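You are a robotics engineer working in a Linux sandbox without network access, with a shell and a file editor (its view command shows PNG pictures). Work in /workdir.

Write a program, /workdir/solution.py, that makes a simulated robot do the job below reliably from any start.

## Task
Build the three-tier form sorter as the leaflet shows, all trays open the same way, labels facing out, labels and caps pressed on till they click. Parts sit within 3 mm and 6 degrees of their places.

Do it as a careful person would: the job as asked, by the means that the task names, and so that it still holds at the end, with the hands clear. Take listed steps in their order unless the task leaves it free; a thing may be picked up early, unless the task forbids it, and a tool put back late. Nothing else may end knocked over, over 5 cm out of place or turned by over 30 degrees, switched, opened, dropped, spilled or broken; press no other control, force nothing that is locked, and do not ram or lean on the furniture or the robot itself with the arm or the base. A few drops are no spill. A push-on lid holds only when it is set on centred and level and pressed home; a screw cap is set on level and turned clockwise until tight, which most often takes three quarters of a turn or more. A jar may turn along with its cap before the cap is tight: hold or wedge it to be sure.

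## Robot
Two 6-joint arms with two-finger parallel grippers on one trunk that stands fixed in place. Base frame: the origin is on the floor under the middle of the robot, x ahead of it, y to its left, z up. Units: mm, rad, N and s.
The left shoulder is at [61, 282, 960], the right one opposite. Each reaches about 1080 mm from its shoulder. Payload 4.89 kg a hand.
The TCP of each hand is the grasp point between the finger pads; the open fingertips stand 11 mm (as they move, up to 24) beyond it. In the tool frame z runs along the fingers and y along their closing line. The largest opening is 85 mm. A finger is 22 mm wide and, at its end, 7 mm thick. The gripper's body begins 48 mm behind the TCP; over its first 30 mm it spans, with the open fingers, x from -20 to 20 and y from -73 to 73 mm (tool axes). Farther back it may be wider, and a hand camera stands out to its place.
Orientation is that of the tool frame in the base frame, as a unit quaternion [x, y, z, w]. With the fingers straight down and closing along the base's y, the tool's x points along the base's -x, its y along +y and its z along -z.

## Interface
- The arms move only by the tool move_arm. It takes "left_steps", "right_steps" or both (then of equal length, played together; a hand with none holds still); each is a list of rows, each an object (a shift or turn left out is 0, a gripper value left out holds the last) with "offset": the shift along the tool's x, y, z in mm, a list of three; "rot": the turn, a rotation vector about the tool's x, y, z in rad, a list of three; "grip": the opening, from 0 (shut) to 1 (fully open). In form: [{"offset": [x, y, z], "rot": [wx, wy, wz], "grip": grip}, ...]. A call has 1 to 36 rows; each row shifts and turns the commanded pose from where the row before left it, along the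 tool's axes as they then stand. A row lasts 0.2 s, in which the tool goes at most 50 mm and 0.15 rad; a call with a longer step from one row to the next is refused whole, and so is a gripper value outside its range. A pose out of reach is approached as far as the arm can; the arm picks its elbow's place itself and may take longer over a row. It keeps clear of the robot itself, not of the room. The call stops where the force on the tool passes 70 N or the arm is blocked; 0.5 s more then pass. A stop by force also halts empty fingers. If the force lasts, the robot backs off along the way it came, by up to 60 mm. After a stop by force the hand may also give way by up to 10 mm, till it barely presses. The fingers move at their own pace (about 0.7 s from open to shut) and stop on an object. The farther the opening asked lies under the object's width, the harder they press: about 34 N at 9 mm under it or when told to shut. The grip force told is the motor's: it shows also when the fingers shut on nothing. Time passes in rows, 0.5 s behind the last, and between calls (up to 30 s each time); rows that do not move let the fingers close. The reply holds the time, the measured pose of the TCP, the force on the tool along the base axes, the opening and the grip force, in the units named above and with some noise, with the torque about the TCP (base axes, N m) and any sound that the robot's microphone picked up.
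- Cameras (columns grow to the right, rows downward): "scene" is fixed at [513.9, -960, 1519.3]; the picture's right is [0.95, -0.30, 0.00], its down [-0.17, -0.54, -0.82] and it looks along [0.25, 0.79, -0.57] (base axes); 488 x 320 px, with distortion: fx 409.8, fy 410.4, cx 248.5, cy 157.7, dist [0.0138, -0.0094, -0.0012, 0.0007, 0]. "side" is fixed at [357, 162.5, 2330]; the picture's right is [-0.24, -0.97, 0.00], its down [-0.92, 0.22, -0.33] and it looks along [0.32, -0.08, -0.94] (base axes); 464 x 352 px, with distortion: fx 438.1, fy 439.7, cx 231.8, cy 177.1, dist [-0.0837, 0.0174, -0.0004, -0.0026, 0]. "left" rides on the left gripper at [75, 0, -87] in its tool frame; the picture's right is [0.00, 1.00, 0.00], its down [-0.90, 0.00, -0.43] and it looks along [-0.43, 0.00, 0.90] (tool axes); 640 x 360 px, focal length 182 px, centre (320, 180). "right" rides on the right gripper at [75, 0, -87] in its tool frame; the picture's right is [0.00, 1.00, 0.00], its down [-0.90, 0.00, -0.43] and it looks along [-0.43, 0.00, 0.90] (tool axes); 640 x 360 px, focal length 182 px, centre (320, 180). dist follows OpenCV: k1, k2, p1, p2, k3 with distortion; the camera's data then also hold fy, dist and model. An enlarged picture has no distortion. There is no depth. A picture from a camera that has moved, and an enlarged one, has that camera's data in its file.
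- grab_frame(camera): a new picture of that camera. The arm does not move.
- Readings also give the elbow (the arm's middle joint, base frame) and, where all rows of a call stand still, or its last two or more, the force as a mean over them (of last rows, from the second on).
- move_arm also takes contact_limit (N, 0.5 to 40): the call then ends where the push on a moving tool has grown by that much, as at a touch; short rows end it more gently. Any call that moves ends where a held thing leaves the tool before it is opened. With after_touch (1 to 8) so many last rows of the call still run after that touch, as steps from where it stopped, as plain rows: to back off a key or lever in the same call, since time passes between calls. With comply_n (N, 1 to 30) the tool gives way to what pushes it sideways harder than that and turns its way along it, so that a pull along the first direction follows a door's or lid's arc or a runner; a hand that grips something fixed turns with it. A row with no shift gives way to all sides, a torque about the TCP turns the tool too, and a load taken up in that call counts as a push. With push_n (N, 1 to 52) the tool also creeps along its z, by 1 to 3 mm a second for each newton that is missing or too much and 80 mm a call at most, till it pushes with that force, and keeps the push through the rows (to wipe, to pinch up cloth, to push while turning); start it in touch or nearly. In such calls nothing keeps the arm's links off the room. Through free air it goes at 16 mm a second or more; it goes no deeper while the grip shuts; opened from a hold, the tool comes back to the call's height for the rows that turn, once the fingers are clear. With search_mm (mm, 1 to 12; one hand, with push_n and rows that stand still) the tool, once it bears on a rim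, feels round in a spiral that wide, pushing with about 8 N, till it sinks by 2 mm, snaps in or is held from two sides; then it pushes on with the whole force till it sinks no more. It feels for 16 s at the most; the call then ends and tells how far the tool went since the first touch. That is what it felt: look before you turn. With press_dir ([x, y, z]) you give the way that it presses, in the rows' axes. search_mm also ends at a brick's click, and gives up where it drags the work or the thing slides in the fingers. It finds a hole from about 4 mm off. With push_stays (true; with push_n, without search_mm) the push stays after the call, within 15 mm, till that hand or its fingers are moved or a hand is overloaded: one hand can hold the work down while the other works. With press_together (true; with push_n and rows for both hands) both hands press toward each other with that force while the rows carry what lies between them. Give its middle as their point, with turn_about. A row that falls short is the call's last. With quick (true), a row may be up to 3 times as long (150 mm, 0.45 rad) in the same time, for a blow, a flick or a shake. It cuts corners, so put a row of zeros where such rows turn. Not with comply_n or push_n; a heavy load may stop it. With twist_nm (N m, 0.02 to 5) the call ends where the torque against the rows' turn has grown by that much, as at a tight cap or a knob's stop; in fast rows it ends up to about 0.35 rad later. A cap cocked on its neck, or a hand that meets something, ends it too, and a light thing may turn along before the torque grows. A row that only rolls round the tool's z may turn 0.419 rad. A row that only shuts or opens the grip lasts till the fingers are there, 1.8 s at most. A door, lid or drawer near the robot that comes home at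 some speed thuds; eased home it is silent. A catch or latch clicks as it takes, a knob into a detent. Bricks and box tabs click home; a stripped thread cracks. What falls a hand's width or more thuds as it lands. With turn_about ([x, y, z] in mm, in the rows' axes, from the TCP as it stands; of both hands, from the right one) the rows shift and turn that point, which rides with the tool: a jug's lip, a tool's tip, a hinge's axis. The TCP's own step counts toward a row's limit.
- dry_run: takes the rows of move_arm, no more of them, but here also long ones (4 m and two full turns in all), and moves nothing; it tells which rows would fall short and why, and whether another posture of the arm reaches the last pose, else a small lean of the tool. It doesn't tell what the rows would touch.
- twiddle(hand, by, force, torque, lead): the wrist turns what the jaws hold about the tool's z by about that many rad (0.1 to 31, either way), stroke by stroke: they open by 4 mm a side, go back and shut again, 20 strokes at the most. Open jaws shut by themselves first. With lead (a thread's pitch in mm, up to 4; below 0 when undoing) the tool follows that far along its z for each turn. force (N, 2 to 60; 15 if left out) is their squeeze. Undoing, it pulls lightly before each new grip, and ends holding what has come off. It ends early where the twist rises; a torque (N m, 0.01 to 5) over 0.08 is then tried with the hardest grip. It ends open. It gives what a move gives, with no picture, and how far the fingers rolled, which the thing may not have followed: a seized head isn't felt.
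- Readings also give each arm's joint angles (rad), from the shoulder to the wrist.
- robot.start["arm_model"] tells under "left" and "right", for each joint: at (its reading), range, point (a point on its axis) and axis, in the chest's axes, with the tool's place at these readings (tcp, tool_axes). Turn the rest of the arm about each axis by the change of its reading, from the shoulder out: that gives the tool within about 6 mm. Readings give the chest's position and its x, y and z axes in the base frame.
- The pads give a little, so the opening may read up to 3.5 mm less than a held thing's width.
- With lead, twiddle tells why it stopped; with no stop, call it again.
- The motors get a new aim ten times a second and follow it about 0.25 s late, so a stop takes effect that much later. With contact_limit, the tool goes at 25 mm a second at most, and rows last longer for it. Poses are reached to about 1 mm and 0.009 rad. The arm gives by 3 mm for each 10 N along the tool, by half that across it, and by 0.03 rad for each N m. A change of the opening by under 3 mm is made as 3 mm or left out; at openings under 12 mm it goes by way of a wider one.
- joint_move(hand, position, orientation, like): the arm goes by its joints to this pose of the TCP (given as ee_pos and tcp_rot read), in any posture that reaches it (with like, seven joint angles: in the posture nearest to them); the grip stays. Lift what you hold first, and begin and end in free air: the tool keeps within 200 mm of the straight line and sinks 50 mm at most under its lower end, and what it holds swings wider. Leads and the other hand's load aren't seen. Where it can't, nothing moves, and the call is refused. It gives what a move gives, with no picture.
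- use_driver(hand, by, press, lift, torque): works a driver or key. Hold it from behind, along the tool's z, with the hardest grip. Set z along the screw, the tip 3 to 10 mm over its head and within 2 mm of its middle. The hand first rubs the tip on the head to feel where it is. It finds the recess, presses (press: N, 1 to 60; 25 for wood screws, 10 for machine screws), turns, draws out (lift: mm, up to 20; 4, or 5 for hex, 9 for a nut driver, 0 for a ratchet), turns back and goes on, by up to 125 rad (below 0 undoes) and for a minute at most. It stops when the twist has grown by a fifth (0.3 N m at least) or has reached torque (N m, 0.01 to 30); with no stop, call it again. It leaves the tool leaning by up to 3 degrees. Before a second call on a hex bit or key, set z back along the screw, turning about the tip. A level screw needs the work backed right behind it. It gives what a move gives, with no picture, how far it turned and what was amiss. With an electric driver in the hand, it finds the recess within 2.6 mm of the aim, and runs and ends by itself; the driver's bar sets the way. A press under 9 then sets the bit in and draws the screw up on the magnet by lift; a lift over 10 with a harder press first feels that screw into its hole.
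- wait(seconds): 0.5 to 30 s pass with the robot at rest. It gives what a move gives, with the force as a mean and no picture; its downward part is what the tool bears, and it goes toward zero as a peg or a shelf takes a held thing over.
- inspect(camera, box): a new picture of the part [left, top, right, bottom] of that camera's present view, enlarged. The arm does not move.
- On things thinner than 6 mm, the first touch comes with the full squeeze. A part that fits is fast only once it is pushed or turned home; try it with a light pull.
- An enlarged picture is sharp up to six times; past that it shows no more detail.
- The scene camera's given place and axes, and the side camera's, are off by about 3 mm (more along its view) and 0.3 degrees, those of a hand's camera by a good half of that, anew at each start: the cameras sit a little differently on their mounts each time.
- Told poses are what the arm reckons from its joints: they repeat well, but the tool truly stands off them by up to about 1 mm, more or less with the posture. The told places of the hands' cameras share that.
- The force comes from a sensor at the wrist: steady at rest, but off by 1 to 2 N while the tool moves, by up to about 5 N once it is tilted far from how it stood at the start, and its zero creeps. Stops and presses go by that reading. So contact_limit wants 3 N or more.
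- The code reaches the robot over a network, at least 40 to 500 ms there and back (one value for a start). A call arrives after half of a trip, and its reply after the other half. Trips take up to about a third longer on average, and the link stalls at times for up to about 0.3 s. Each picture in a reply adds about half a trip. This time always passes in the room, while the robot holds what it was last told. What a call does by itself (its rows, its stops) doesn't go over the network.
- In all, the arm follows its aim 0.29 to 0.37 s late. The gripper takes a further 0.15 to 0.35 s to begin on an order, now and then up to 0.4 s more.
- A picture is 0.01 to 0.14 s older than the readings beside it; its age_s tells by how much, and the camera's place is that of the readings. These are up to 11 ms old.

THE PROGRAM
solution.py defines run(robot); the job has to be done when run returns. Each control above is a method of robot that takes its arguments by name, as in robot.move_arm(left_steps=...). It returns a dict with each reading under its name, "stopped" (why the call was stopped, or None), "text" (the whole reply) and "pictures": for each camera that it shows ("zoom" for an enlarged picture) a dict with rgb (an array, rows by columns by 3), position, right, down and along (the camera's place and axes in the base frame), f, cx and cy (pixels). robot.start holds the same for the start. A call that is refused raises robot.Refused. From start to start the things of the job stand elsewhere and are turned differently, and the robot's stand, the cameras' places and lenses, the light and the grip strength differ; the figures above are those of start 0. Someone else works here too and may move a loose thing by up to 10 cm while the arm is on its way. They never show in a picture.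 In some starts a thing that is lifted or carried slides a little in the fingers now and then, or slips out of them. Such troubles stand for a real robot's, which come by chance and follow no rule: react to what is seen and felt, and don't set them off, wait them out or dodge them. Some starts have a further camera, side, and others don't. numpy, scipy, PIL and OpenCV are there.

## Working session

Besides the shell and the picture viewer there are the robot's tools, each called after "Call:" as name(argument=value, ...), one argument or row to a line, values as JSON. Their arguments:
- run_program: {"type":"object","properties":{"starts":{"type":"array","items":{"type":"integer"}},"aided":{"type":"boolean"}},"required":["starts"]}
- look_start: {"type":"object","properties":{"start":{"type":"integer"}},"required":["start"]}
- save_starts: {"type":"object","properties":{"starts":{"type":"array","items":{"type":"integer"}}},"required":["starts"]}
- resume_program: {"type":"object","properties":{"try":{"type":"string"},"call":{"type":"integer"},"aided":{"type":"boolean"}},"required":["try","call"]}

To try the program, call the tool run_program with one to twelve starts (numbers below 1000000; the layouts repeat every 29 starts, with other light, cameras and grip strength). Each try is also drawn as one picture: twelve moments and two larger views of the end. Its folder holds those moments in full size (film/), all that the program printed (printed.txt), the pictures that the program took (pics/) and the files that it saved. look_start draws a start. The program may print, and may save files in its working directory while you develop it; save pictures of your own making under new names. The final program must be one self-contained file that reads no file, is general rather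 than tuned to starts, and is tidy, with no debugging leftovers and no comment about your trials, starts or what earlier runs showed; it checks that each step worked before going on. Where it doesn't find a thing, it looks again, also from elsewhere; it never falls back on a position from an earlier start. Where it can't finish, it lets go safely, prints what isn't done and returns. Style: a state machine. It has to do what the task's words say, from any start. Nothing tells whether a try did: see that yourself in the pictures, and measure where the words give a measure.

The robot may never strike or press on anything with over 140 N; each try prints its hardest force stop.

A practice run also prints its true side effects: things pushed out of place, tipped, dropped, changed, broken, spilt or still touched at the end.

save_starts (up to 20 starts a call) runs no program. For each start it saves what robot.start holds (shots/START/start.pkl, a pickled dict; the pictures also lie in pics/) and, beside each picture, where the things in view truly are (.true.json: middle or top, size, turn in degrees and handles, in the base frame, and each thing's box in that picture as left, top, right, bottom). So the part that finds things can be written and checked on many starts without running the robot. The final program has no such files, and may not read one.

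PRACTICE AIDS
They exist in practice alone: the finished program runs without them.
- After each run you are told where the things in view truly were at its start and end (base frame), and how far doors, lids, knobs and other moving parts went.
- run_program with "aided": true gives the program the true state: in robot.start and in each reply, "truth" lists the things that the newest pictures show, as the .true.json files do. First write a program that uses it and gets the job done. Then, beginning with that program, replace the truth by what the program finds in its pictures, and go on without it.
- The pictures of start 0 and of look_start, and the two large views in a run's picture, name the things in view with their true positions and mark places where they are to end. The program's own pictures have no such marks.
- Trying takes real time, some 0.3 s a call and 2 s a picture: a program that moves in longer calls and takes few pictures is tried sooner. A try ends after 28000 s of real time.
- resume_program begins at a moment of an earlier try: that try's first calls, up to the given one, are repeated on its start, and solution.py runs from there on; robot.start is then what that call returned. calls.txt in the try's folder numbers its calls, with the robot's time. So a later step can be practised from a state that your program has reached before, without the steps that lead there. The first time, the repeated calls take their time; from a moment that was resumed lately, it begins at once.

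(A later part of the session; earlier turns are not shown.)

```bash
cd /workdir && cat dev/k_work.py
```

```text
# ------------------------------------------------------- the state machine

MOST_SETBACKS, MOST_MOVES, MOST_LOOKS, MOST_SEARCHES, MOST_DRAGS, MOST_UNDONE = 12, 14, 30, 3, 6, 8
NUDGES = [(0, 0, 0), (0, 0, 0), (1.3, 0, 0), (-1.3, 0, 0), (0, 1.5, 0), (0, -1.5, 0)]
CLICK_FORCES, SEATING_FORCES = (18, 30, 42, 52, 52), (15,)


class Builder:
    """Works through the leaflet. Each state is a method that returns the next state."""

    def __init__(self, robot):
        self.setbacks = Setback, robot.Refused, ValueError, cv2.error
        self.bench = Bench()
        self.arms = [Arm(robot, hand) for hand in HANDS]
        self.planner = Planner(self.bench, self.arms)
        self.eyes = Eyes(self.bench, self.arms, self.planner)
        self.todo, self.done, self.undone = list(self.bench.steps), [], 0
        self.count = collections.Counter()
        self.part = self.move = self.origin = self.place = None
        self.felt_home = False

    def run(self, state):
        while state is not None:
            checkpoint(self, state)
            try:
                state = state()
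            except self.setbacks as setback:
                print(f"Setback: {setback}")
                note("SETBACK", setback, "" if isinstance(setback, Setback) else __import__("traceback").format_exc())
                self.count["setbacks"] += 1
                state = self.recover if self.count["setbacks"] <= MOST_SETBACKS else self.give_up

    def survey(self):
        self.eyes.survey(self.count["setbacks"])
        self.bench.trays[0].seat = np.eye(4)
        self.count.clear()
        return self.choose

    def choose(self):
        """Picks the part for the next step, a stray one first, and what is to be done with it."""
        if not self.count["audits"] and (not self.todo or self.todo[0].choices[0] in self.bench.trays):
            return self.audit
        if not self.todo:
            return self.finish
        if self.count["moves"] > MOST_MOVES or self.count["looks"] > MOST_LOOKS:
            return self.give_up
        bench, step = self.bench, self.todo[0]
        goal = bench.goal(step)
        loose = sorted((part for part in step.choices if part.seat is None), key=lambda part: not part.stray)
        known = [part for part in loose if part.pose is not None]
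        for part in loose:
            part.homes["seat"] = goal
            if part.pose is None and (not known or (part.stray and not self.count["searches"])):
                self.part = part
                return self.search if self.count["searches"] < MOST_SEARCHES else self.give_up
        aside = goal[:3, 3] + 4 * (goal[1, 3] - bench.trays[0].pose[1, 3]) * Y
        for self.part in sorted(known, key=lambda part: (not part.stray, np.linalg.norm(part.pose[:3, 3] - aside))):
            state = self.next_for(self.part, goal)
            if state is not None:
                return state
        for part in known:
            part.sure = False
        raise Setback(f"no way is found to take the {step.name}")

    def audit(self):
        """Before a tier is covered or the job ends: takes up again each step whose part has left its seat."""
        bench = self.bench
        self.eyes.review(0)
        for step, part in self.done[::-1]:
            if step.support is bench.top_tray() and not (part.clicked or part.missed or self.eyes.still_seated(part)):
                print(f"Undone: {step.name}")
                self.done = [each for each in self.done if each[1] is not part]
                self.todo.insert(0, step)
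                self.undone += 1
                part.seat, part.last_seen, part.missed = None, part.pose[:3, 3], True
                part.lose()
        self.count["audits"] += 1
        return self.choose if self.undone <= MOST_UNDONE else self.give_up

    def next_for(self, part, goal):
        """The state that brings this part nearer to its goal, or None."""
        planner = self.planner
        if not part.sure:
            return self.examine
        if not part.doubtful and self.in_seat(part, goal):
            self.felt_home = False
            return self.press
        move = None if part.doubtful else planner.plan(part, goal) or planner.plan(part, goal, 4.0)
        if move is None or move.risk > 4:
            for other in self.bench.things():
                if not other.sure and gap_between(other.pose, part.pose)[0] < 50 + other.shape.size:
                    self.part = other
                    return self.examine
            if move is None or not part.laid_out:
                rough = planner.fishing(part)
                if move is None or (rough is not None and rough.risk < move.risk - 2.5):
                    move = rough
        cornered = (move is None or (move.risk > 7.5 and self.count["moves"] > 2)
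                    or (move.risk > 5 and planner.overreach(part.pose[:3, 3]) > 20))
        if cornered and self.count["drags"] < MOST_DRAGS:
            plate = part is self.bench.divider
            if (plate or (part in self.bench.risers and self.count["drags"] % 2)) and planner.shoving(part):
                return self.shove
            if not plate and planner.dragging(part):
                return self.drag
        if move is None:
            return None
        note("move", self.todo[0].name, move.arm.hand, move.risk, move.width, move.final, move.pick, move.place)
        self.move, self.count["tries"] = move, 0
        self.count["moves"] += 1
        return self.fetch

    def in_seat(self, part, goal):
        """Whether the part is in its seat, or on its way down into it."""
        offsets = part.offsets(goal)
        return (np.abs(offsets[:, :2]).max() < 4.5
                and -4.5 < offsets[:, 2].min() and offsets[:, 2].max() < max(part.kind.entry - 2, 7))

    def search(self):
        self.eyes.search(self.part, self.count["searches"])
        if not self.part.sure:
            self.part.stray = self.part in self.bench.trays
            self.count["searches"] += 1
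        return self.choose

    def examine(self):
        self.count["looks"] += 1
        self.eyes.examine(self.part)
        return self.choose

    def drag(self):
        """Bears on a part that no hold can reach, and draws it a little way out of its corner."""
        arm, tool, way = self.planner.dragging(self.part)
        self.count["drags"] += 1
        note("drag", arm.hand, tool, way)
        if self.touch(arm, tool, 7):
            note("touched", arm.pose[:3, 3] - tool[:3, 3], arm.force)
            arm.push(5, 10, 24 * way, contact_limit=14)
        note("dragged", arm.pose[:3, 3] - tool[:3, 3], arm.force)
        self.part.sure = False
        arm.rise(HOVER)
        return self.choose

    def shove(self):
        """Pushes a long part that no hold can reach out of its gap by its end."""
        arm, tool, way = self.planner.shoving(self.part)
        self.count["drags"] += 1
        note("shove", arm.hand, tool, way)
        self.touch(arm, tool, 0)
        arm.feel(shifted(arm.pose, 80 * way), 7)
        pushed = max((arm.pose - tool)[:3, 3] @ way - SHOVE_GAP, 0)
        self.part.pose, self.part.sure = shifted(self.part.pose, pushed * way), False
        arm.rise(HOVER)
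        return self.choose

    def fetch(self):
        """Looks at the part once more from right over it, grips it and lifts it."""
        part, move, arm = self.part, self.move, self.move.arm
        rough = move.place is None
        spare = self.planner.spare(move.pick, move.width, self.bench.obstacles(part), 24)
        opening = min(move.width + max(spare, move.spare), 85)
        part.last_seen = part.pose[:3, 3]
        self.planner.misses.append(move.pick)
        self.eyes.park(self.planner.other(arm))
        self.eyes.bring(arm, raised(move.pick, HOVER), opening)
        views = [self.eyes.close_view(arm, part)]
        spin = 0.0 if part.shape.round and abs(part.pose[2, 2]) > 0.99 else min(3 / part.shape.size, 0.1)
        found = self.eyes.refit(part, views, (3, 3, 0.4, 0.005, 0.005, spin), 0.45)
        if found is None and not (part.doubtful and self.eyes.painted(part, part.pose, views) > 0.7):
            part.sure = False
            raise Setback(f"the {part.name} is not where it was")
        found = part.pose if found is None else found
        pick, part.pose = found @ inverse(part.pose) @ move.pick, found
        self.origin = pick @ inverse(move.hold)
        arm.go(raised(pick, 22))
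        met = arm.feel(pick, 8) and gap_between(arm.pose, pick)[0] > 1.5
        miss = inverse(pick) @ arm.pose
        if not met:
            arm.grip(0)
        note("gripped", met, miss[:3, 3], rotvec(miss[:3, :3]), arm.opening, arm.force)
        if met or arm.opening < 1.5 or abs(arm.opening + 0.5 - move.width) > (7 if rough else 2.4):
            part.sure = False
            arm.grip(opening)
            arm.go(raised(pick, HOVER))
            raise Setback(f"the {part.name} was not gripped as meant")
        arm.take(part, move.hold @ frame(miss[:3, 3] * (1, 0, 1), turn(Y * rotvec(miss[:3, :3]))))
        self.planner.misses.pop()
        part.stray, part.clicked, part.missed = True, False, False
        arm.rise(HOVER)
        if rough:
            return self.hand_over if part is self.bench.divider else self.lay_out
        return self.carry

    def hand_over(self):
        """Passes the part to the other hand, which takes it as its seat or its next place needs."""
        part, giver = self.part, self.move.arm
        pose, move = self.planner.meeting(giver, self.bench.goal(self.todo[0]))
        taker = move.arm
        self.eyes.bring(giver, pose)
        self.eyes.bring(taker, move.pick @ frame(-90 * Z), move.width + move.spare)
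        self.eyes.in_hand(giver, [self.eyes.close_view(giver, part)])
        pick = part.pose @ move.hold
        taker.go(pick @ frame(-30 * Z))
        met = taker.feel(pick, 6)
        if not met:
            taker.grip(0)
        note("taken", met, taker.opening, taker.force, giver.force)
        if met or abs(taker.opening - move.width) > 2:
            taker.grip(move.width + move.spare)
            taker.go(pick @ frame(-90 * Z))
            raise Setback(f"the {part.name} was not taken over")
        taker.take(part, move.hold)
        giver.load, self.move = None, move
        giver.grip(giver.opening + 12)
        giver.go(giver.pose @ frame(-90 * Z))
        return self.carry

    def carry(self):
        """Brings the part high over its place and looks how it sits in the fingers."""
        part, move, arm = self.part, self.move, self.move.arm
        self.eyes.park(self.planner.other(arm))
        self.place = self.planner.placing(arm, [self.bench.goal(self.todo[0]) if move.final else move.place])
        if self.place is None:
            return self.lay_out
        self.eyes.bring(arm, shifted(self.place, Z * min(part.kind.entry + 40, HEADROOM)) @ arm.hold)
        self.eyes.in_hand(arm, [self.eyes.close_view(arm, part, 22)])
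        if self.planner.gaps(arm, (self.place @ arm.hold)[None], hand_balls(round(arm.opening)))[0] < -2.5:
            return self.lay_out
        return self.line_up if move.final else self.set_down

    def line_up(self):
        """Finds the seat with the camera that sees the part. A tray hides it, so it is held aside."""
        part, arm, support = self.part, self.move.arm, self.todo[0].support
        tray = part in self.bench.trays
        aside = unit((part.pose - arm.pose)[:3, 3] @ part.pose[:3, 1] * part.pose[:3, 1]) * 70 + 24 * Z
        over = shifted(self.place, Z * (part.kind.entry + 12)) @ arm.hold
        arm.go(arm.reachable([shifted(over, aside - back * X) for back in range(0, 61, 10)]) if tray else over)
        found = self.eyes.line_up(arm, support, self.count["tries"] > 0)
        self.place = found @ inverse(support.pose) @ self.place
        self.bench.move_tower(found)
        for height in (36, 14) if tray else ():
            arm.go(shifted(self.place, Z * (part.kind.entry + height)) @ arm.hold)
        return self.insert

    def insert(self):
        """Lowers the part into its seat and lets go. Where it bears on the rim, it is lifted again."""
        part, arm, entry = self.part, self.move.arm, self.part.kind.entry
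        nudge = self.place[:3, :3] @ NUDGES[self.count["tries"] % len(NUDGES)]
        tool, may_pivot = shifted(self.place, nudge) @ arm.hold, part is self.bench.divider

        def height():
            return arm.pose[2, 3] - tool[2, 3]

        arm.clicked = False
        touched = arm.feel(shifted(tool, Z * (entry + 3)), 6)
        note("over", arm.pose[:3, 3] - tool[:3, 3], rotvec(arm.pose[:3, :3] @ tool[:3, :3].T), arm.force)
        touched = touched or arm.feel(shifted(tool, -8 * Z), 5)
        note("down", touched, arm.pose[:3, 3] - tool[:3, 3], rotvec(arm.pose[:3, :3] @ tool[:3, :3].T), arm.force)
        if touched and part.shape.round and entry - 4.5 < height() < entry + 2:
            arm.push(10, 3, search_mm=3)
            note("searched", arm.pose[:3, 3] - tool[:3, 3], arm.force)
        if not arm.clicked and not (touched and height() < (entry / 3 if may_pivot else entry - 2.5)):
            arm.rise(entry + 25 - height())
            raise Setback(f"the {part.name} does not go in")
        part.clicked, self.felt_home = arm.clicked, abs(height()) < 2.5 and not may_pivot
        self.let_go(arm)
        part.pose = self.place
        return self.check

    def lay_out(self):
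        """Takes the load to where it can be let go: into the open, or a large or tall part back to its rack."""
        part, arm = self.part, self.move.arm
        self.place = None
        if part.shape.size > 50:
            self.place = self.planner.placing(arm, [part.homes.get("rack", self.origin)])
        elif part in self.bench.risers and abs(self.origin[2, 2]) > 0.95:
            self.place = self.planner.placing(arm, [self.origin])
        for like in (self.origin, part.pose):
            if self.place is None:
                self.place = self.planner.laying(arm, like)
        if self.place is None:
            raise Setback(f"no room is found for the {part.name}")
        self.planner.misses.append(self.move.pick)
        self.move = self.move._replace(place=None, final=False)
        self.eyes.bring(arm, shifted(self.place, Z * HOVER) @ arm.hold)
        return self.set_down

    def set_down(self):
        """Lowers the part till it bears, and lets go."""
        part, arm = self.part, self.move.arm
        tool, rough = self.place @ arm.hold, self.move.place is None
        touched = not rough and arm.feel(shifted(tool, 4 * Z), 6)
        touched = touched or arm.feel(shifted(tool, -12 * Z), 4)
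        note("laid", touched, arm.pose[:3, 3] - tool[:3, 3], rotvec(arm.pose[:3, :3] @ tool[:3, :3].T), arm.force)
        exact = not rough and gap_between(arm.pose, tool)[0] < 3
        self.let_go(arm)
        part.laid_out, part.last_seen = True, part.pose[:3, 3]
        if exact:
            part.pose = self.place
        part.sure = exact and not part.shape.round
        return self.choose

    def let_go(self, arm):
        part, arm.load = arm.load, None
        arm.grip(arm.opening + self.planner.spare(arm.pose, arm.opening, self.bench.obstacles(part), 16))
        arm.go(raised(arm.pose, HOVER))

    def check(self):
        """Looks whether the part sits in its seat."""
        part, goal = self.part, self.bench.goal(self.todo[0])
        arm = min(self.arms, key=lambda each: gap_between(each.pose, goal)[0])
        found = self.eyes.refit(part, [self.eyes.close_view(arm, part)], (1.5, 1.5, 2.5, 0.03, 0.03, 0.02))
        part.pose = part.pose if found is None else found
        if not part.clicked and (found is None or not self.in_seat(part, goal)):
            part.sure = False
            raise Setback(f"the {part.name} is not seen in its seat")
        if part in self.bench.labels + self.bench.caps:
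            return self.tick if part.clicked else self.press
        return self.tick if self.felt_home and part.offsets(goal)[:, 2].max() < 4.5 else self.press

    def touch(self, arm, tool, deeper):
        """Lowers the shut fingertips to a pose and a little deeper; tells whether they met something."""
        self.eyes.park(self.planner.other(arm))
        self.eyes.bring(arm, shifted(tool, 30 * Z), 0)
        arm.grip(0)
        arm.clicked = False
        return arm.feel(shifted(tool, -deeper * Z), 4)

    def press(self):
        """Presses the part home with the shut fingertips: a label or a cap ever harder, till it clicks."""
        part, goal = self.part, self.bench.goal(self.todo[0])
        clicks = part in self.bench.labels + self.bench.caps
        self.count["moves"] += 1
        if self.count["moves"] > MOST_MOVES + 3:
            return self.give_up
        corners = [(x, y, 0) for x, y in HOLES] if part in self.bench.trays else [(0, 0, 0)]
        corner = max(corners, key=lambda each: apply(part.pose, each)[2])
        top = apply(goal, corner) + Z * part.shape.most[2]
        found = self.planner.pressing(top, self.bench.obstacles(part))
        if found is None:
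            raise Setback(f"no way is found to press the {part.name}")
        arm, tool = found
        touched = self.touch(arm, tool, 8)
        note("touch", arm.hand, touched, arm.pose[:3, 3] - tool[:3, 3], arm.force)
        for force in CLICK_FORCES if clicks else SEATING_FORCES:
            if touched and not arm.clicked and not part.clicked:
                stopped = arm.push(force, 5)
                note("pushed", force, arm.pose[:3, 3] - tool[:3, 3], arm.force, arm.clicked, stopped)
        self.felt_home = touched and arm.pose[2, 3] - tool[2, 3] < 2.5
        arm.go(shifted(tool, HOVER * Z))
        part.clicked |= arm.clicked
        if not (part.clicked if clicks else self.felt_home):
            part.sure = False
            raise Setback(f"the {part.name} does not {'click' if clicks else 'go home'}")
        part.pose = goal
        return self.tick if clicks else self.check

    def tick(self):
        step = self.todo.pop(0)
        self.part.pose, self.part.seat = self.bench.goal(step), step.seat
        self.done.append((step, self.part))
        self.count.clear()
        self.eyes.duds = []
        print(f"Done: {step.name}")
        return self.choose

    def recover(self):
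        """Takes stock after a setback and goes on from how things stand."""
        if self.bench.trays[0].seat is None:
            return self.survey
        for arm in self.arms:
            if arm.load is not None:
                arm.grip(0)
                if arm.opening < 1.5:
                    part, arm.load = arm.load, None
                    print(f"The {part.name} has slipped out of the {arm.hand} hand")
                    part.last_seen, part.laid_out, self.count["searches"] = part.pose[:3, 3], False, 0
                    part.lose()
                    arm.rise(80)
            if np.linalg.norm(arm.force) > 12:
                arm.rise(30)
        self.count["tries"] += 1
        self.count["audits"] = 0
        if self.move is None or self.move.arm.load is None:
            part = self.part
            small = part is not None and part.pose is not None and part.seat is None and part.shape.size < 50
            if small and self.count["setbacks"] == MOST_SETBACKS // 2:
                self.eyes.doubt(part)
            self.eyes.review(self.count["setbacks"] - 1)
            return self.choose
        if self.count["tries"] == 2:
            self.eyes.review(self.count["setbacks"] - 1)
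        if self.move.place is None:
            return self.hand_over if self.part is self.bench.divider and self.count["tries"] < 3 else self.lay_out
        return self.carry if self.count["tries"] < len(NUDGES) else self.lay_out

    def finish(self):
        for arm in self.arms:
            self.eyes.park(arm)
        print("The sorter is built.")

    def give_up(self):
        """Puts down what is held, takes the hands away and tells what is left to do."""
        regardless = contextlib.suppress(*self.setbacks)
        for arm in self.arms:
            with regardless:
                if arm.load is not None:
                    self.lay_out()
                    self.set_down()
            with regardless:
                if arm.load is not None:
                    arm.feel(shifted(arm.pose, (TABLE_HEIGHT - arm.pose[2, 3]) * Z), 4)
                    self.let_go(arm)
        for arm in self.arms:
            with regardless:
                self.eyes.park(arm)
        print("Not done:", ", ".join(step.name for step in self.todo) or "the hands are not clear")
```

```bash
cd /workdir && cat dev/i_plan.py
```

```text
# ---------------------------------------------------------------- planning

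Move = collections.namedtuple("Move", "arm pick hold width spare risk place final")
SPARE = 7
HOVER = 45.0
HEADROOM = 58.0
SLIDE = 18.0
SHOVE_GAP = 16.0
REGRIP = 3.0
EASY_REACH = 1000.0
STAGES = [(740, 300), (740, -280), (620, 300), (620, 60), (620, -250), (820, -100)]
TOOL_AXES = np.array([turn(turn(Z * heading)[:, 0] * tilt) @ turn(Z * roll) @ DOWN
                      for tilt, count in ((0, 1), (0.3, 6), (0.6, 10), (0.9, 12))
                      for heading in np.arange(count) * 2 * np.pi / count
                      for roll in np.arange(12) * np.pi / 6])


def raised(poses, by):
    """Tool poses drawn back upward within the plane of their finger pads."""
    closing = poses[..., :3, 1]
    poses = poses.copy()
    poses[..., :3, 3] += by * unit(Z - closing * closing[..., 2:])
    return poses


class Planner:
    """Chooses holds, routes and places to look from."""

    def __init__(self, bench, arms):
        self.bench, self.arms = bench, arms
        self.misses = []

    def other(self, arm):
        return self.arms[1 - self.arms.index(arm)]

    def link_gaps(self, arm, q, bodies):
        """The least gap of the arm's links to the bodies, with more leeway for all but the backdrop."""
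        links, radii = arm.link_balls(q)
        work = [body for body in bodies if all(body is not each for each in self.bench.backdrop)]
        return np.minimum(clearance(links, radii + 7, work, 30.0), clearance(links, radii, self.bench.backdrop, 30.0))

    def reach_costs(self, arm, tools, bodies):
        """How awkward each tool pose is for the arm; infinite where it can't stand or rise."""
        q, room = arm.posture(tools)
        room = np.minimum(room, arm.posture(frame(Z * HEADROOM) @ tools)[1])
        costs = np.where(room > 0.04, 2 * np.exp(-np.maximum(room, 0) / 0.12), np.inf)
        able = np.isfinite(costs)
        if able.any():
            body = hand_balls(30)[hand_balls(30)[:, 3] > 14]
            above = np.hstack([placed(tools[able], body[:, :3]) + share * HEADROOM * Z for share in (0.5, 1)])
            gap = np.minimum(self.link_gaps(arm, q[able], bodies),
                             3 * clearance(above, np.tile(body[:, 3], 2) + 2, bodies, 10.0))
            across = np.maximum(-arm.kinematics.side * tools[able, 1, 3], 0) / 250
            costs[able] += np.where(gap > 0, 0.5 - gap / 60 + 1.5 * np.exp(-np.abs(gap) / 3) + across, np.inf)
        return costs

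    def hand_costs(self, tools, widths, bodies, spare, margin):
        """How cramped, steep and hard to watch each hold is, whichever arm takes it."""
        gaps = np.full(len(tools), -9.0)
        for width in np.unique(widths):
            balls = grip_balls(int(width), spare)
            near = np.flatnonzero((widths == width) & (tools[:, 2, 2] < -0.2))
            lowest = (tools[near, 2, :3] @ balls[:, :3].T - balls[:, 3]).min(1) + tools[near, 2, 3]
            near = near[lowest > TABLE_HEIGHT + margin]
            if len(near):
                gaps[near] = clearance(placed(tools[near], balls[:, :3]), balls[:, 3], bodies, 10.0)
        tilt = np.arccos(np.clip(-tools[:, 2, 2], -1, 1))
        sight = np.arccos(np.clip(-tools[:, 2, :3] @ unit((-75, 0, 100)), -1, 1))
        costs = 2.5 * np.exp(-np.maximum(gaps, 0) / 2.5) + 0.8 * tilt ** 2 + (sight - 0.55) ** 2
        return np.where(gaps > margin, costs, np.inf)

    def hold_costs(self, kind, pose, holds, widths, bodies, spare=SPARE, margin=1.2):
        """The cost (arm, hold) of holding a part that lies so, and the tool's pose for each."""
        tools = ((pose @ kind.turns)[:, None] @ holds).reshape(-1, 4, 4)
        hand = self.hand_costs(tools, np.tile(np.rint(widths), len(kind.turns)), bodies, spare, margin)
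        costs, able = np.full((len(self.arms), len(tools)), np.inf), np.isfinite(hand)
        if able.any():
            for row, arm in zip(costs, self.arms):
                row[able] = hand[able] + self.reach_costs(arm, tools[able], bodies)
        costs = costs.reshape(len(self.arms), len(kind.turns), len(holds))
        return costs.min(1), pose @ kind.turns[costs.argmin(1)] @ holds

    def first_costs(self, part, pose, spare):
        """The cost (arm, hold) of each way to pick a part up, and the tool's pose for each."""
        kind = part.kind
        costs, picks = self.hold_costs(kind, pose, kind.holds, kind.widths, self.bench.obstacles(part), spare)
        for miss in self.misses:
            costs += 3 * (np.abs(picks - miss) < frame((6, 6, 6), 0.15) + 0.01).all((2, 3))
        return costs + kind.costs, picks

    def stages(self, part, rests):
        """Poses in which the part may be laid down to be taken anew, clear of all steps.

        One that may roll or topple is kept well off the table's edge.
        """
        spots, bodies, found = self.bench.clearings(part), self.bench.solids(part), []
        if part not in self.bench.labels and self.bench.inland(spots).any():
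            spots = spots[self.bench.inland(spots)]
        nearest = {np.hypot(spots[:, 0] - x, 0.5 * (spots[:, 1] - y)).argmin() for x, y in STAGES if len(spots)}
        for spot in spots[sorted(nearest)]:
            found += [flat_frame(*spot, yaw) @ rest for rest in rests
                      for yaw in yaw_of(self.bench.table) + np.arange(12) * np.pi / 6]
        return [pose for pose in found if clearance(apply(pose, part.shape.points)[None] + 10 * Z, 0.0, bodies)[0] > 8]

    def onward(self, part, goal, first, fall=0.0):
        """The places where a part may be put next, its goal first, and the cost (place, arm, hold) to the end.

        Where the direct way is poor, given the first costs (arm, hold), the part may be laid down and
        taken anew, several times over. It may then be let go so far above the surface as the fall says.
        """
        kind, bodies = part.kind, self.bench.obstacles(part)
        last = to_go = self.hold_costs(kind, goal, kind.holds, kind.widths, bodies)[0][None]
        rests = [shifted(rest, fall * Z) for rest in kind.rests]
        stages = self.stages(part, rests) if (first + last).min() > 7 and part.shape.size < 100 else []
        if stages:
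            costs = np.array([self.hold_costs(kind, stage, kind.holds, kind.widths, bodies)[0]
                              + 0.5 * ~self.bench.inland(stage[:3, 3]) for stage in stages])
            for _ in range(3):
                beyond = (costs + kind.costs + to_go.min(0)).min((1, 2)) + REGRIP
                to_go = np.concatenate([last, costs + beyond[:, None, None]])
        return [goal, *stages], to_go

    def plan(self, part, goal, fall=0.0):
        """The first move of the cheapest way to bring a part to its goal, or None."""
        first, picks = self.first_costs(part, part.pose, SPARE)
        places, to_go = self.onward(part, goal, first, fall)
        p, a, h = np.unravel_index((first + to_go).argmin(), to_go.shape)
        note("plan", part.name, first[a, h], to_go[p, a, h], (first + to_go[0]).min(), part.kind.costs[h])
        if not np.isfinite(first[a, h] + to_go[p, a, h]):
            return None
        return Move(self.arms[a], picks[a, h], inverse(part.pose) @ picks[a, h], part.kind.widths[h], SPARE,
                    first[a, h], places[p], p == 0)

    def fishing(self, part):
        """A rough move that only takes a part out into the open, or None.

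        The fingers shut on it as it lies, so it may turn between them, unless a slot holds it.
        """
        kind, middle, moves = part.kind, part.pose[:3, 3], []
        if part in self.bench.caps:
            options = [(frame(middle + Z), 17, 0.0)]
        elif any(gap_between(home, part.pose)[0] < 0.6 * kind.entry for home in part.homes.values()):
            options = [(part.pose, SPARE, 0.0)]
        else:
            options = [(frame(middle, turn(Z * skew) @ part.pose[:3, :3]), SPARE + round(35 * abs(skew)),
                        6 * abs(skew)) for skew in (0, -0.25, 0.25, -0.5, 0.5)]
        for pose, spare, penalty in options:
            costs, picks = self.first_costs(part, pose, spare)
            a, h = np.unravel_index((costs + kind.costs).argmin(), costs.shape)
            if np.isfinite(costs[a, h]):
                moves.append(Move(self.arms[a], picks[a, h], inverse(pose) @ picks[a, h], kind.widths[h],
                                  spare, costs[a, h] + penalty, None, False))
        note("fishing", part.name, *[move.risk for move in moves])
        return min(moves, key=lambda move: move.risk, default=None)

    def meeting(self, giver, goal):
        """How the other hand may take the giver's load over in the air: the giver's pose and a Move."""
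        part, taker = giver.load, self.other(giver)
        kind, bodies = part.kind, self.bench.obstacles(part)
        places, to_go = self.onward(part, goal, np.array([[0 if arm is taker else np.inf] for arm in self.arms]))
        to_go = to_go[:, self.arms.index(taker)]
        theirs, mine = hand_balls(round(giver.opening) + 10), hand_balls(30)
        best = (np.inf,)
        for h, flip in itertools.product(np.flatnonzero(np.isfinite(to_go).any(0)), kind.turns):
            hold, p = flip @ kind.holds[h], to_go[:, h].argmin()
            apart = np.linalg.norm(apply(hold, mine[:, :3])[:, None] - apply(giver.hold, theirs[:, :3]), axis=2)
            spread = angle_between(hold[:3, 2], giver.hold[:3, 2])
            if (apart - mine[:, 3:] - theirs[:, 3]).min() < 10 or spread < 1.1:
                continue
            R = axes_from(-Z, giver.kinematics.side * Y) @ axes_from(
                hold[:3, 2] + giver.hold[:3, 2], hold[:3, 2] - giver.hold[:3, 2]).T
            for back in (60, 140):
                pose = frame(self.bench.trays[0].pose[:3, 3] + (-back, 0, 270), R)
                cost = to_go[p, h] + kind.costs[h] + sum(self.reach_costs(arm, (pose @ grasp)[None], bodies)[0]
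                                                         for arm, grasp in ((giver, giver.hold), (taker, hold)))
                if cost < best[0]:
                    move = Move(taker, pose @ hold, hold, kind.widths[h], 26, cost, places[p], p == 0)
                    best = cost, pose @ giver.hold, move
        if not np.isfinite(best[0]):
            raise Setback(f"no way is found to hand the {part.name} over")
        return best[1:]

    def dragging(self, part):
        """How shut fingertips may bear on a cornered part and draw it out: arm, pose and way; or None."""
        bodies, middle = self.bench.obstacles(part), apply(part.pose, part.shape.middle)
        way = self.freest(part, [turn(Z * angle)[:, 0] for angle in np.arange(16) * np.pi / 8], (8, 16, 30))[0]
        for lead in (0, 4, 8):
            column = middle + np.arange(40, -1, -0.5)[:, None] * Z
            top = column[np.argmax(part.shape.distance(apply(inverse(part.pose), column)) < 0)]
            found = self.pressing(top + lead * way, bodies)
            if found is not None:
                return (*found, way)
        return None

    def shoving(self, part):
        """How shut fingertips may stand behind a part's end to push it along: arm, pose and way; or None."""
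        axis = Z if part.shape.round else Y
        if abs(part.pose[2, :3] @ axis) > 0.5:
            return None
        along = unit(part.pose[:3, :3] @ axis * (1, 1, 0))
        for way in self.freest(part, [along, -along], range(20, 161, 20)):
            behind = apply(part.pose, -np.sign(way @ along) * part.shape.most * axis) - SHOVE_GAP * way
            behind[2] = max(behind[2] - 4, self.bench.levels(behind[None], part)[0] + 2.5)
            found = self.pressing(behind, self.bench.obstacles())
            if found is not None and apply(inverse(self.bench.table), part.pose[:3, 3] + 64 * way)[0] > 40:
                return (*found, way)
        return None

    def freest(self, part, ways, steps):
        """These level ways out from a part, first the one with most room within reach at these distances."""
        ways, middle = np.array(ways), apply(part.pose, part.shape.middle)
        walls = [body for body in self.bench.obstacles(part) if body[0] is not TABLE_SHAPE]
        room = sum(clearance((middle + step * ways + height * Z)[:, None], 0.0, walls, 12 + height)
                   - self.overreach(middle + step * ways) for step in steps for height in (0, 20, 100))
        return ways[np.argsort(-room)]

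    def overreach(self, points):
        """How far points lie beyond the easy reach of both arms."""
        spans = [np.linalg.norm((points - arm.kinematics.base)[..., :2], axis=-1) for arm in self.arms]
        return np.maximum(np.min(spans, 0) - EASY_REACH, 0)

    def placing(self, arm, places):
        """The best of these places for the arm's load, turned as suits the hold; or None."""
        part, k = arm.load, self.arms.index(arm)
        bodies, best = self.bench.obstacles(part), (np.inf, None)
        for place in places:
            costs, tools = self.hold_costs(part.kind, place, arm.hold[None], [arm.opening], bodies, margin=-0.5)
            if costs[k, 0] < best[0]:
                best = costs[k, 0], tools[k, 0] @ inverse(arm.hold)
        return best[1]

    def laying(self, arm, like):
        """A pose in the open for the arm's load, leaning as in the pose given; or None."""
        balls = arm.hand_balls()
        lowest = (apply(like @ arm.hold, balls[:, :3])[:, 2] - balls[:, 3]).min()
        return self.placing(arm, self.stages(arm.load, [frame(Z * (like[2, 3] - lowest + 1), like[:3, :3])]))

    def spare(self, tool, width, bodies, most):
        """How much wider than a part the fingers can stand at this pose and on the way up from it."""
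        spares = [spare for spare in (36, 24, 16, 11, SPARE) if spare <= most]
        tools = np.array([raised(tool, by) for by in np.linspace(0, HOVER, 4)])
        gaps = [clearance(placed(tools, balls[:, :3]), balls[:, 3], bodies, 3.0)
                for balls in (grip_balls(round(width), spare) for spare in spares)]
        return next(spare for spare, gap in zip(spares, gaps) if (gap >= gaps[-1] - 0.1).all())

    def gaps(self, arm, tools, balls):
        """The least gap of the arm, its hand and its load to all else, for each tool pose.

        A load wants more room below it, since it may slide down in the fingers.
        """
        q, room = arm.posture(tools)
        bodies, other = self.bench.obstacles(arm.load), self.other(arm)
        hand = placed(tools, balls[:, :3])
        links, radii = arm.link_balls(q)
        gaps = np.minimum(clearance(hand, balls[:, 3], bodies, 30.0), self.link_gaps(arm, q, bodies) + 10)
        load = hand[:, balls[:, 3] == 0]
        if load.size:
            gaps = np.minimum(gaps, np.maximum(clearance(load - SLIDE * Z, 0.0, bodies, 30.0), 0) + 5)
        theirs, their_radii = other.link_balls(other.kinematics.solve(other.pose)[0])
        coarse = hand_balls(round(other.opening))[::4]
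        theirs = np.vstack([theirs[0], apply(other.pose, coarse[:, :3])])
        their_radii = np.append(their_radii, coarse[:, 3] + 15)
        mine, radii = np.hstack([links, hand[:, ::3]]), np.append(radii, balls[::3, 3] + 10)
        apart = np.linalg.norm(mine[:, :, None] - theirs, axis=3) - radii[:, None] - their_radii
        least = min(arm.posture(arm.pose[None])[1][0] - 0.02, 0.0)
        return np.where(room > least, np.minimum(gaps, apart.min((1, 2))), -100.0)

    def legs(self, arm, A, B):
        """The straight way from one pose to another, if the arm can follow it, else the joints' way."""
        distance, angle = gap_between(A, B)
        shares = np.linspace(0, 1, 2 + int(max(distance / 15, angle / 0.06)))
        straight = np.array([blend(A, B, share) for share in shares])
        q, room = arm.kinematics.solve(straight)
        if room.min() >= min(room[0], room[-1], 0.1) - 0.02 and np.abs(np.diff(q, axis=0)).max() < 0.2:
            return straight
        shares = np.linspace(0, 1, 2 + int(np.abs(q[-1] - q[0]).sum() / 0.05))
        curved = arm.kinematics.links(q[0] + shares[:, None] * (q[-1] - q[0]))[0]
        curved[0], curved[-1] = A, B
        return curved

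    def route(self, arm, goal, opening=None):
        """Legs from where the arm stands to the goal that keep clear of all that is known."""
        start, balls = arm.pose, arm.hand_balls()
        if opening is not None:
            balls = np.vstack([balls, hand_balls(round(opening))])
        ends = np.maximum(self.gaps(arm, np.array([start, goal]), balls), (-25, 0))
        best, margin = None, -3.0
        for ways in self.ways(arm, start, goal) if arm.load is None else self.laden_ways(arm, start, goal):
            if len(ways) > 2 and arm.kinematics.solve(ways[1:-1])[1].min() < 0.02:
                continue
            legs = [self.legs(arm, a, b) for a, b in zip(ways, ways[1:])]
            tools = np.concatenate(legs)
            away = [np.linalg.norm(tools[:, :3, 3] - end[:3, 3], axis=1) for end in (start, goal)]
            needed = np.minimum(18, np.minimum(ends[0] + 0.15 * away[0], ends[1] + 0.15 * away[1]) - 1)
            gaps = self.gaps(arm, tools[1:], balls)
            worst = (np.where(gaps > 10, np.maximum(gaps - needed[1:], -2), gaps - needed[1:])).min()
            if worst >= 0:
                return legs
            if worst > margin:
                best, margin = legs, worst
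        if best is None:
            raise Setback(f"the {arm.hand} arm finds no free way")
        return best

    def laden_ways(self, arm, start, goal):
        """Corners for routes with a load: those first on which it stays low and well over the table."""
        def hazard(a, b):
            distance, angle = gap_between(a, b)
            inland, _, height = apply(inverse(self.bench.table), np.linspace(a[:3, 3], b[:3, 3], 5)).T
            return (3 + max(distance / ROW_SHIFT, angle / ROW_TURN)) * np.exp(-2.5 * inland / height).mean()

        found = list(self.ways(arm, start, goal))
        for share, lift in itertools.product((0.3, 0.55), (15, 65, 140)):
            up = shifted(start, lift * Z)
            turned = frame(up[:3, 3] + share * (goal - start)[:3, 3] * (1, 1, 0), goal[:3, :3])
            if self.gaps(arm, self.legs(arm, up, turned), arm.hand_balls()).min() > 18:
                found += [[start, up, *rest] for rest in itertools.islice(self.ways(arm, turned, goal), 7)]
        return sorted(found, key=lambda corners: sum(map(hazard, corners, corners[1:])))

    def ways(self, arm, start, goal):
        """Corners for routes, the likeliest first."""
        def over(pose, level, back):
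            inward = unit((arm.kinematics.base - pose[:3, 3]) * (1, 1, 0))
            return shifted(pose, max(level - pose[2, 3], 0) * Z + back * inward)

        yield [start, goal]
        low = min(start[2, 3], goal[2, 3])
        for back in (0, 45, 110):
            for level in low + np.array([45, 90, 140, 200, 260, 330]):
                lifted = [over(pose, level, back * (level > pose[2, 3])) for pose in (start, goal)]
                yield [start] + [up for up, end in zip(lifted, (start, goal)) if up[2, 3] > end[2, 3]] + [goal]
        for level in (0, 80, 160):
            for (x, z), y in itertools.product(((520, 330), (690, 220)), (200, 330, 60)):
                middle = frame((x, arm.kinematics.side * y, TABLE_HEIGHT + z), blend(start, goal, 0.5)[:3, :3])
                yield [start, over(start, start[2, 3] + level + 1, 0.3 * level), middle,
                       over(goal, goal[2, 3] + level + 1, 0.3 * level), goal]

    def vantage(self, arm, point, distance, merit, bodies):
        """A tool pose whose camera shows the point, from a direction that has merit; or None."""
        ways = np.array([turn(Z * heading) @ (math.sin(slant), 0, math.cos(slant))
                         for slant, count in ((0, 1), (0.3, 8), (0.6, 16), (0.85, 16))
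                         for heading in np.arange(count) * 2 * np.pi / count])
        worth = np.array([merit(way) if in_sight(point[None], point + 400 * way, bodies)[0] else -np.inf
                          for way in ways])
        camera = arm.camera(np.eye(4))
        sight = -(ways @ TOOL_AXES) @ camera[:3, :3]
        across, down = (sight[..., k] / np.maximum(sight[..., 2], 1e-3) for k in (0, 1))
        axes, way = np.nonzero((np.abs(across) < 0.8) & (down > -0.65) & (down < -0.08) & np.isfinite(worth))
        tools = np.tile(np.eye(4), (len(way), 1, 1))
        tools[:, :3, :3] = TOOL_AXES[axes]
        tools[:, :3, 3] = point + distance * ways[way] - TOOL_AXES[axes] @ camera[:3, 3]
        q, room = arm.kinematics.solve(tools)
        effort = np.abs(q - arm.kinematics.solve(arm.pose)[0]).max(1, initial=0)
        order = np.argsort(0.25 * effort + 0.15 * np.abs(across[axes, way]) - worth[way])
        order = order[room[order] > 0.1]
        for first in range(0, min(len(order), 600), 60):
            batch = tools[order[first:first + 60]]
            free = self.gaps(arm, batch, arm.hand_balls()) > 20
            if free.any():
                return batch[free.argmax()]
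        return None

    def pressing(self, point, bodies):
        """The arm and the pose with which shut fingertips best bear on a point from above, or None."""
        R = np.array([turn(Z * heading) @ turn(X * tilt) @ DOWN for heading in np.arange(36) * np.pi / 18
                      for tilt in np.unique(np.outer((-1, 1), (0, 0.2, 0.35, 0.5, 0.65, 0.8, 0.9, 0.98)))])
        tips = np.column_stack([np.zeros(len(R)), -6 * np.sign(R[:, 2, 1].round(3)), np.full(len(R), finger_tip(0))])
        tools, balls = np.tile(np.eye(4), (len(R), 1, 1)), hand_balls(0)
        tools[:, :3, :3], tools[:, :3, 3] = R, point - np.einsum("nij,nj->ni", R, tips)
        gaps = clearance(placed(tools, balls[:, :3]), balls[:, 3], bodies, 12.0)
        cramp = np.where(gaps > 1.5, 2 - gaps / 6, np.inf) + 3 * (1 - R[:, 2, 2] ** 2)
        costs = np.array([cramp + self.reach_costs(arm, tools, bodies) + np.linalg.norm(arm.pose[:3, 3] - point) / 800
                          + 0.1 * np.abs(arm.kinematics.solve(tools)[0] - arm.kinematics.solve(arm.pose)[0]).max(1)
                          for arm in self.arms])
        a, k = np.unravel_index(costs.argmin(), costs.shape)
        return (self.arms[a], tools[k]) if np.isfinite(costs[a, k]) else None
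```

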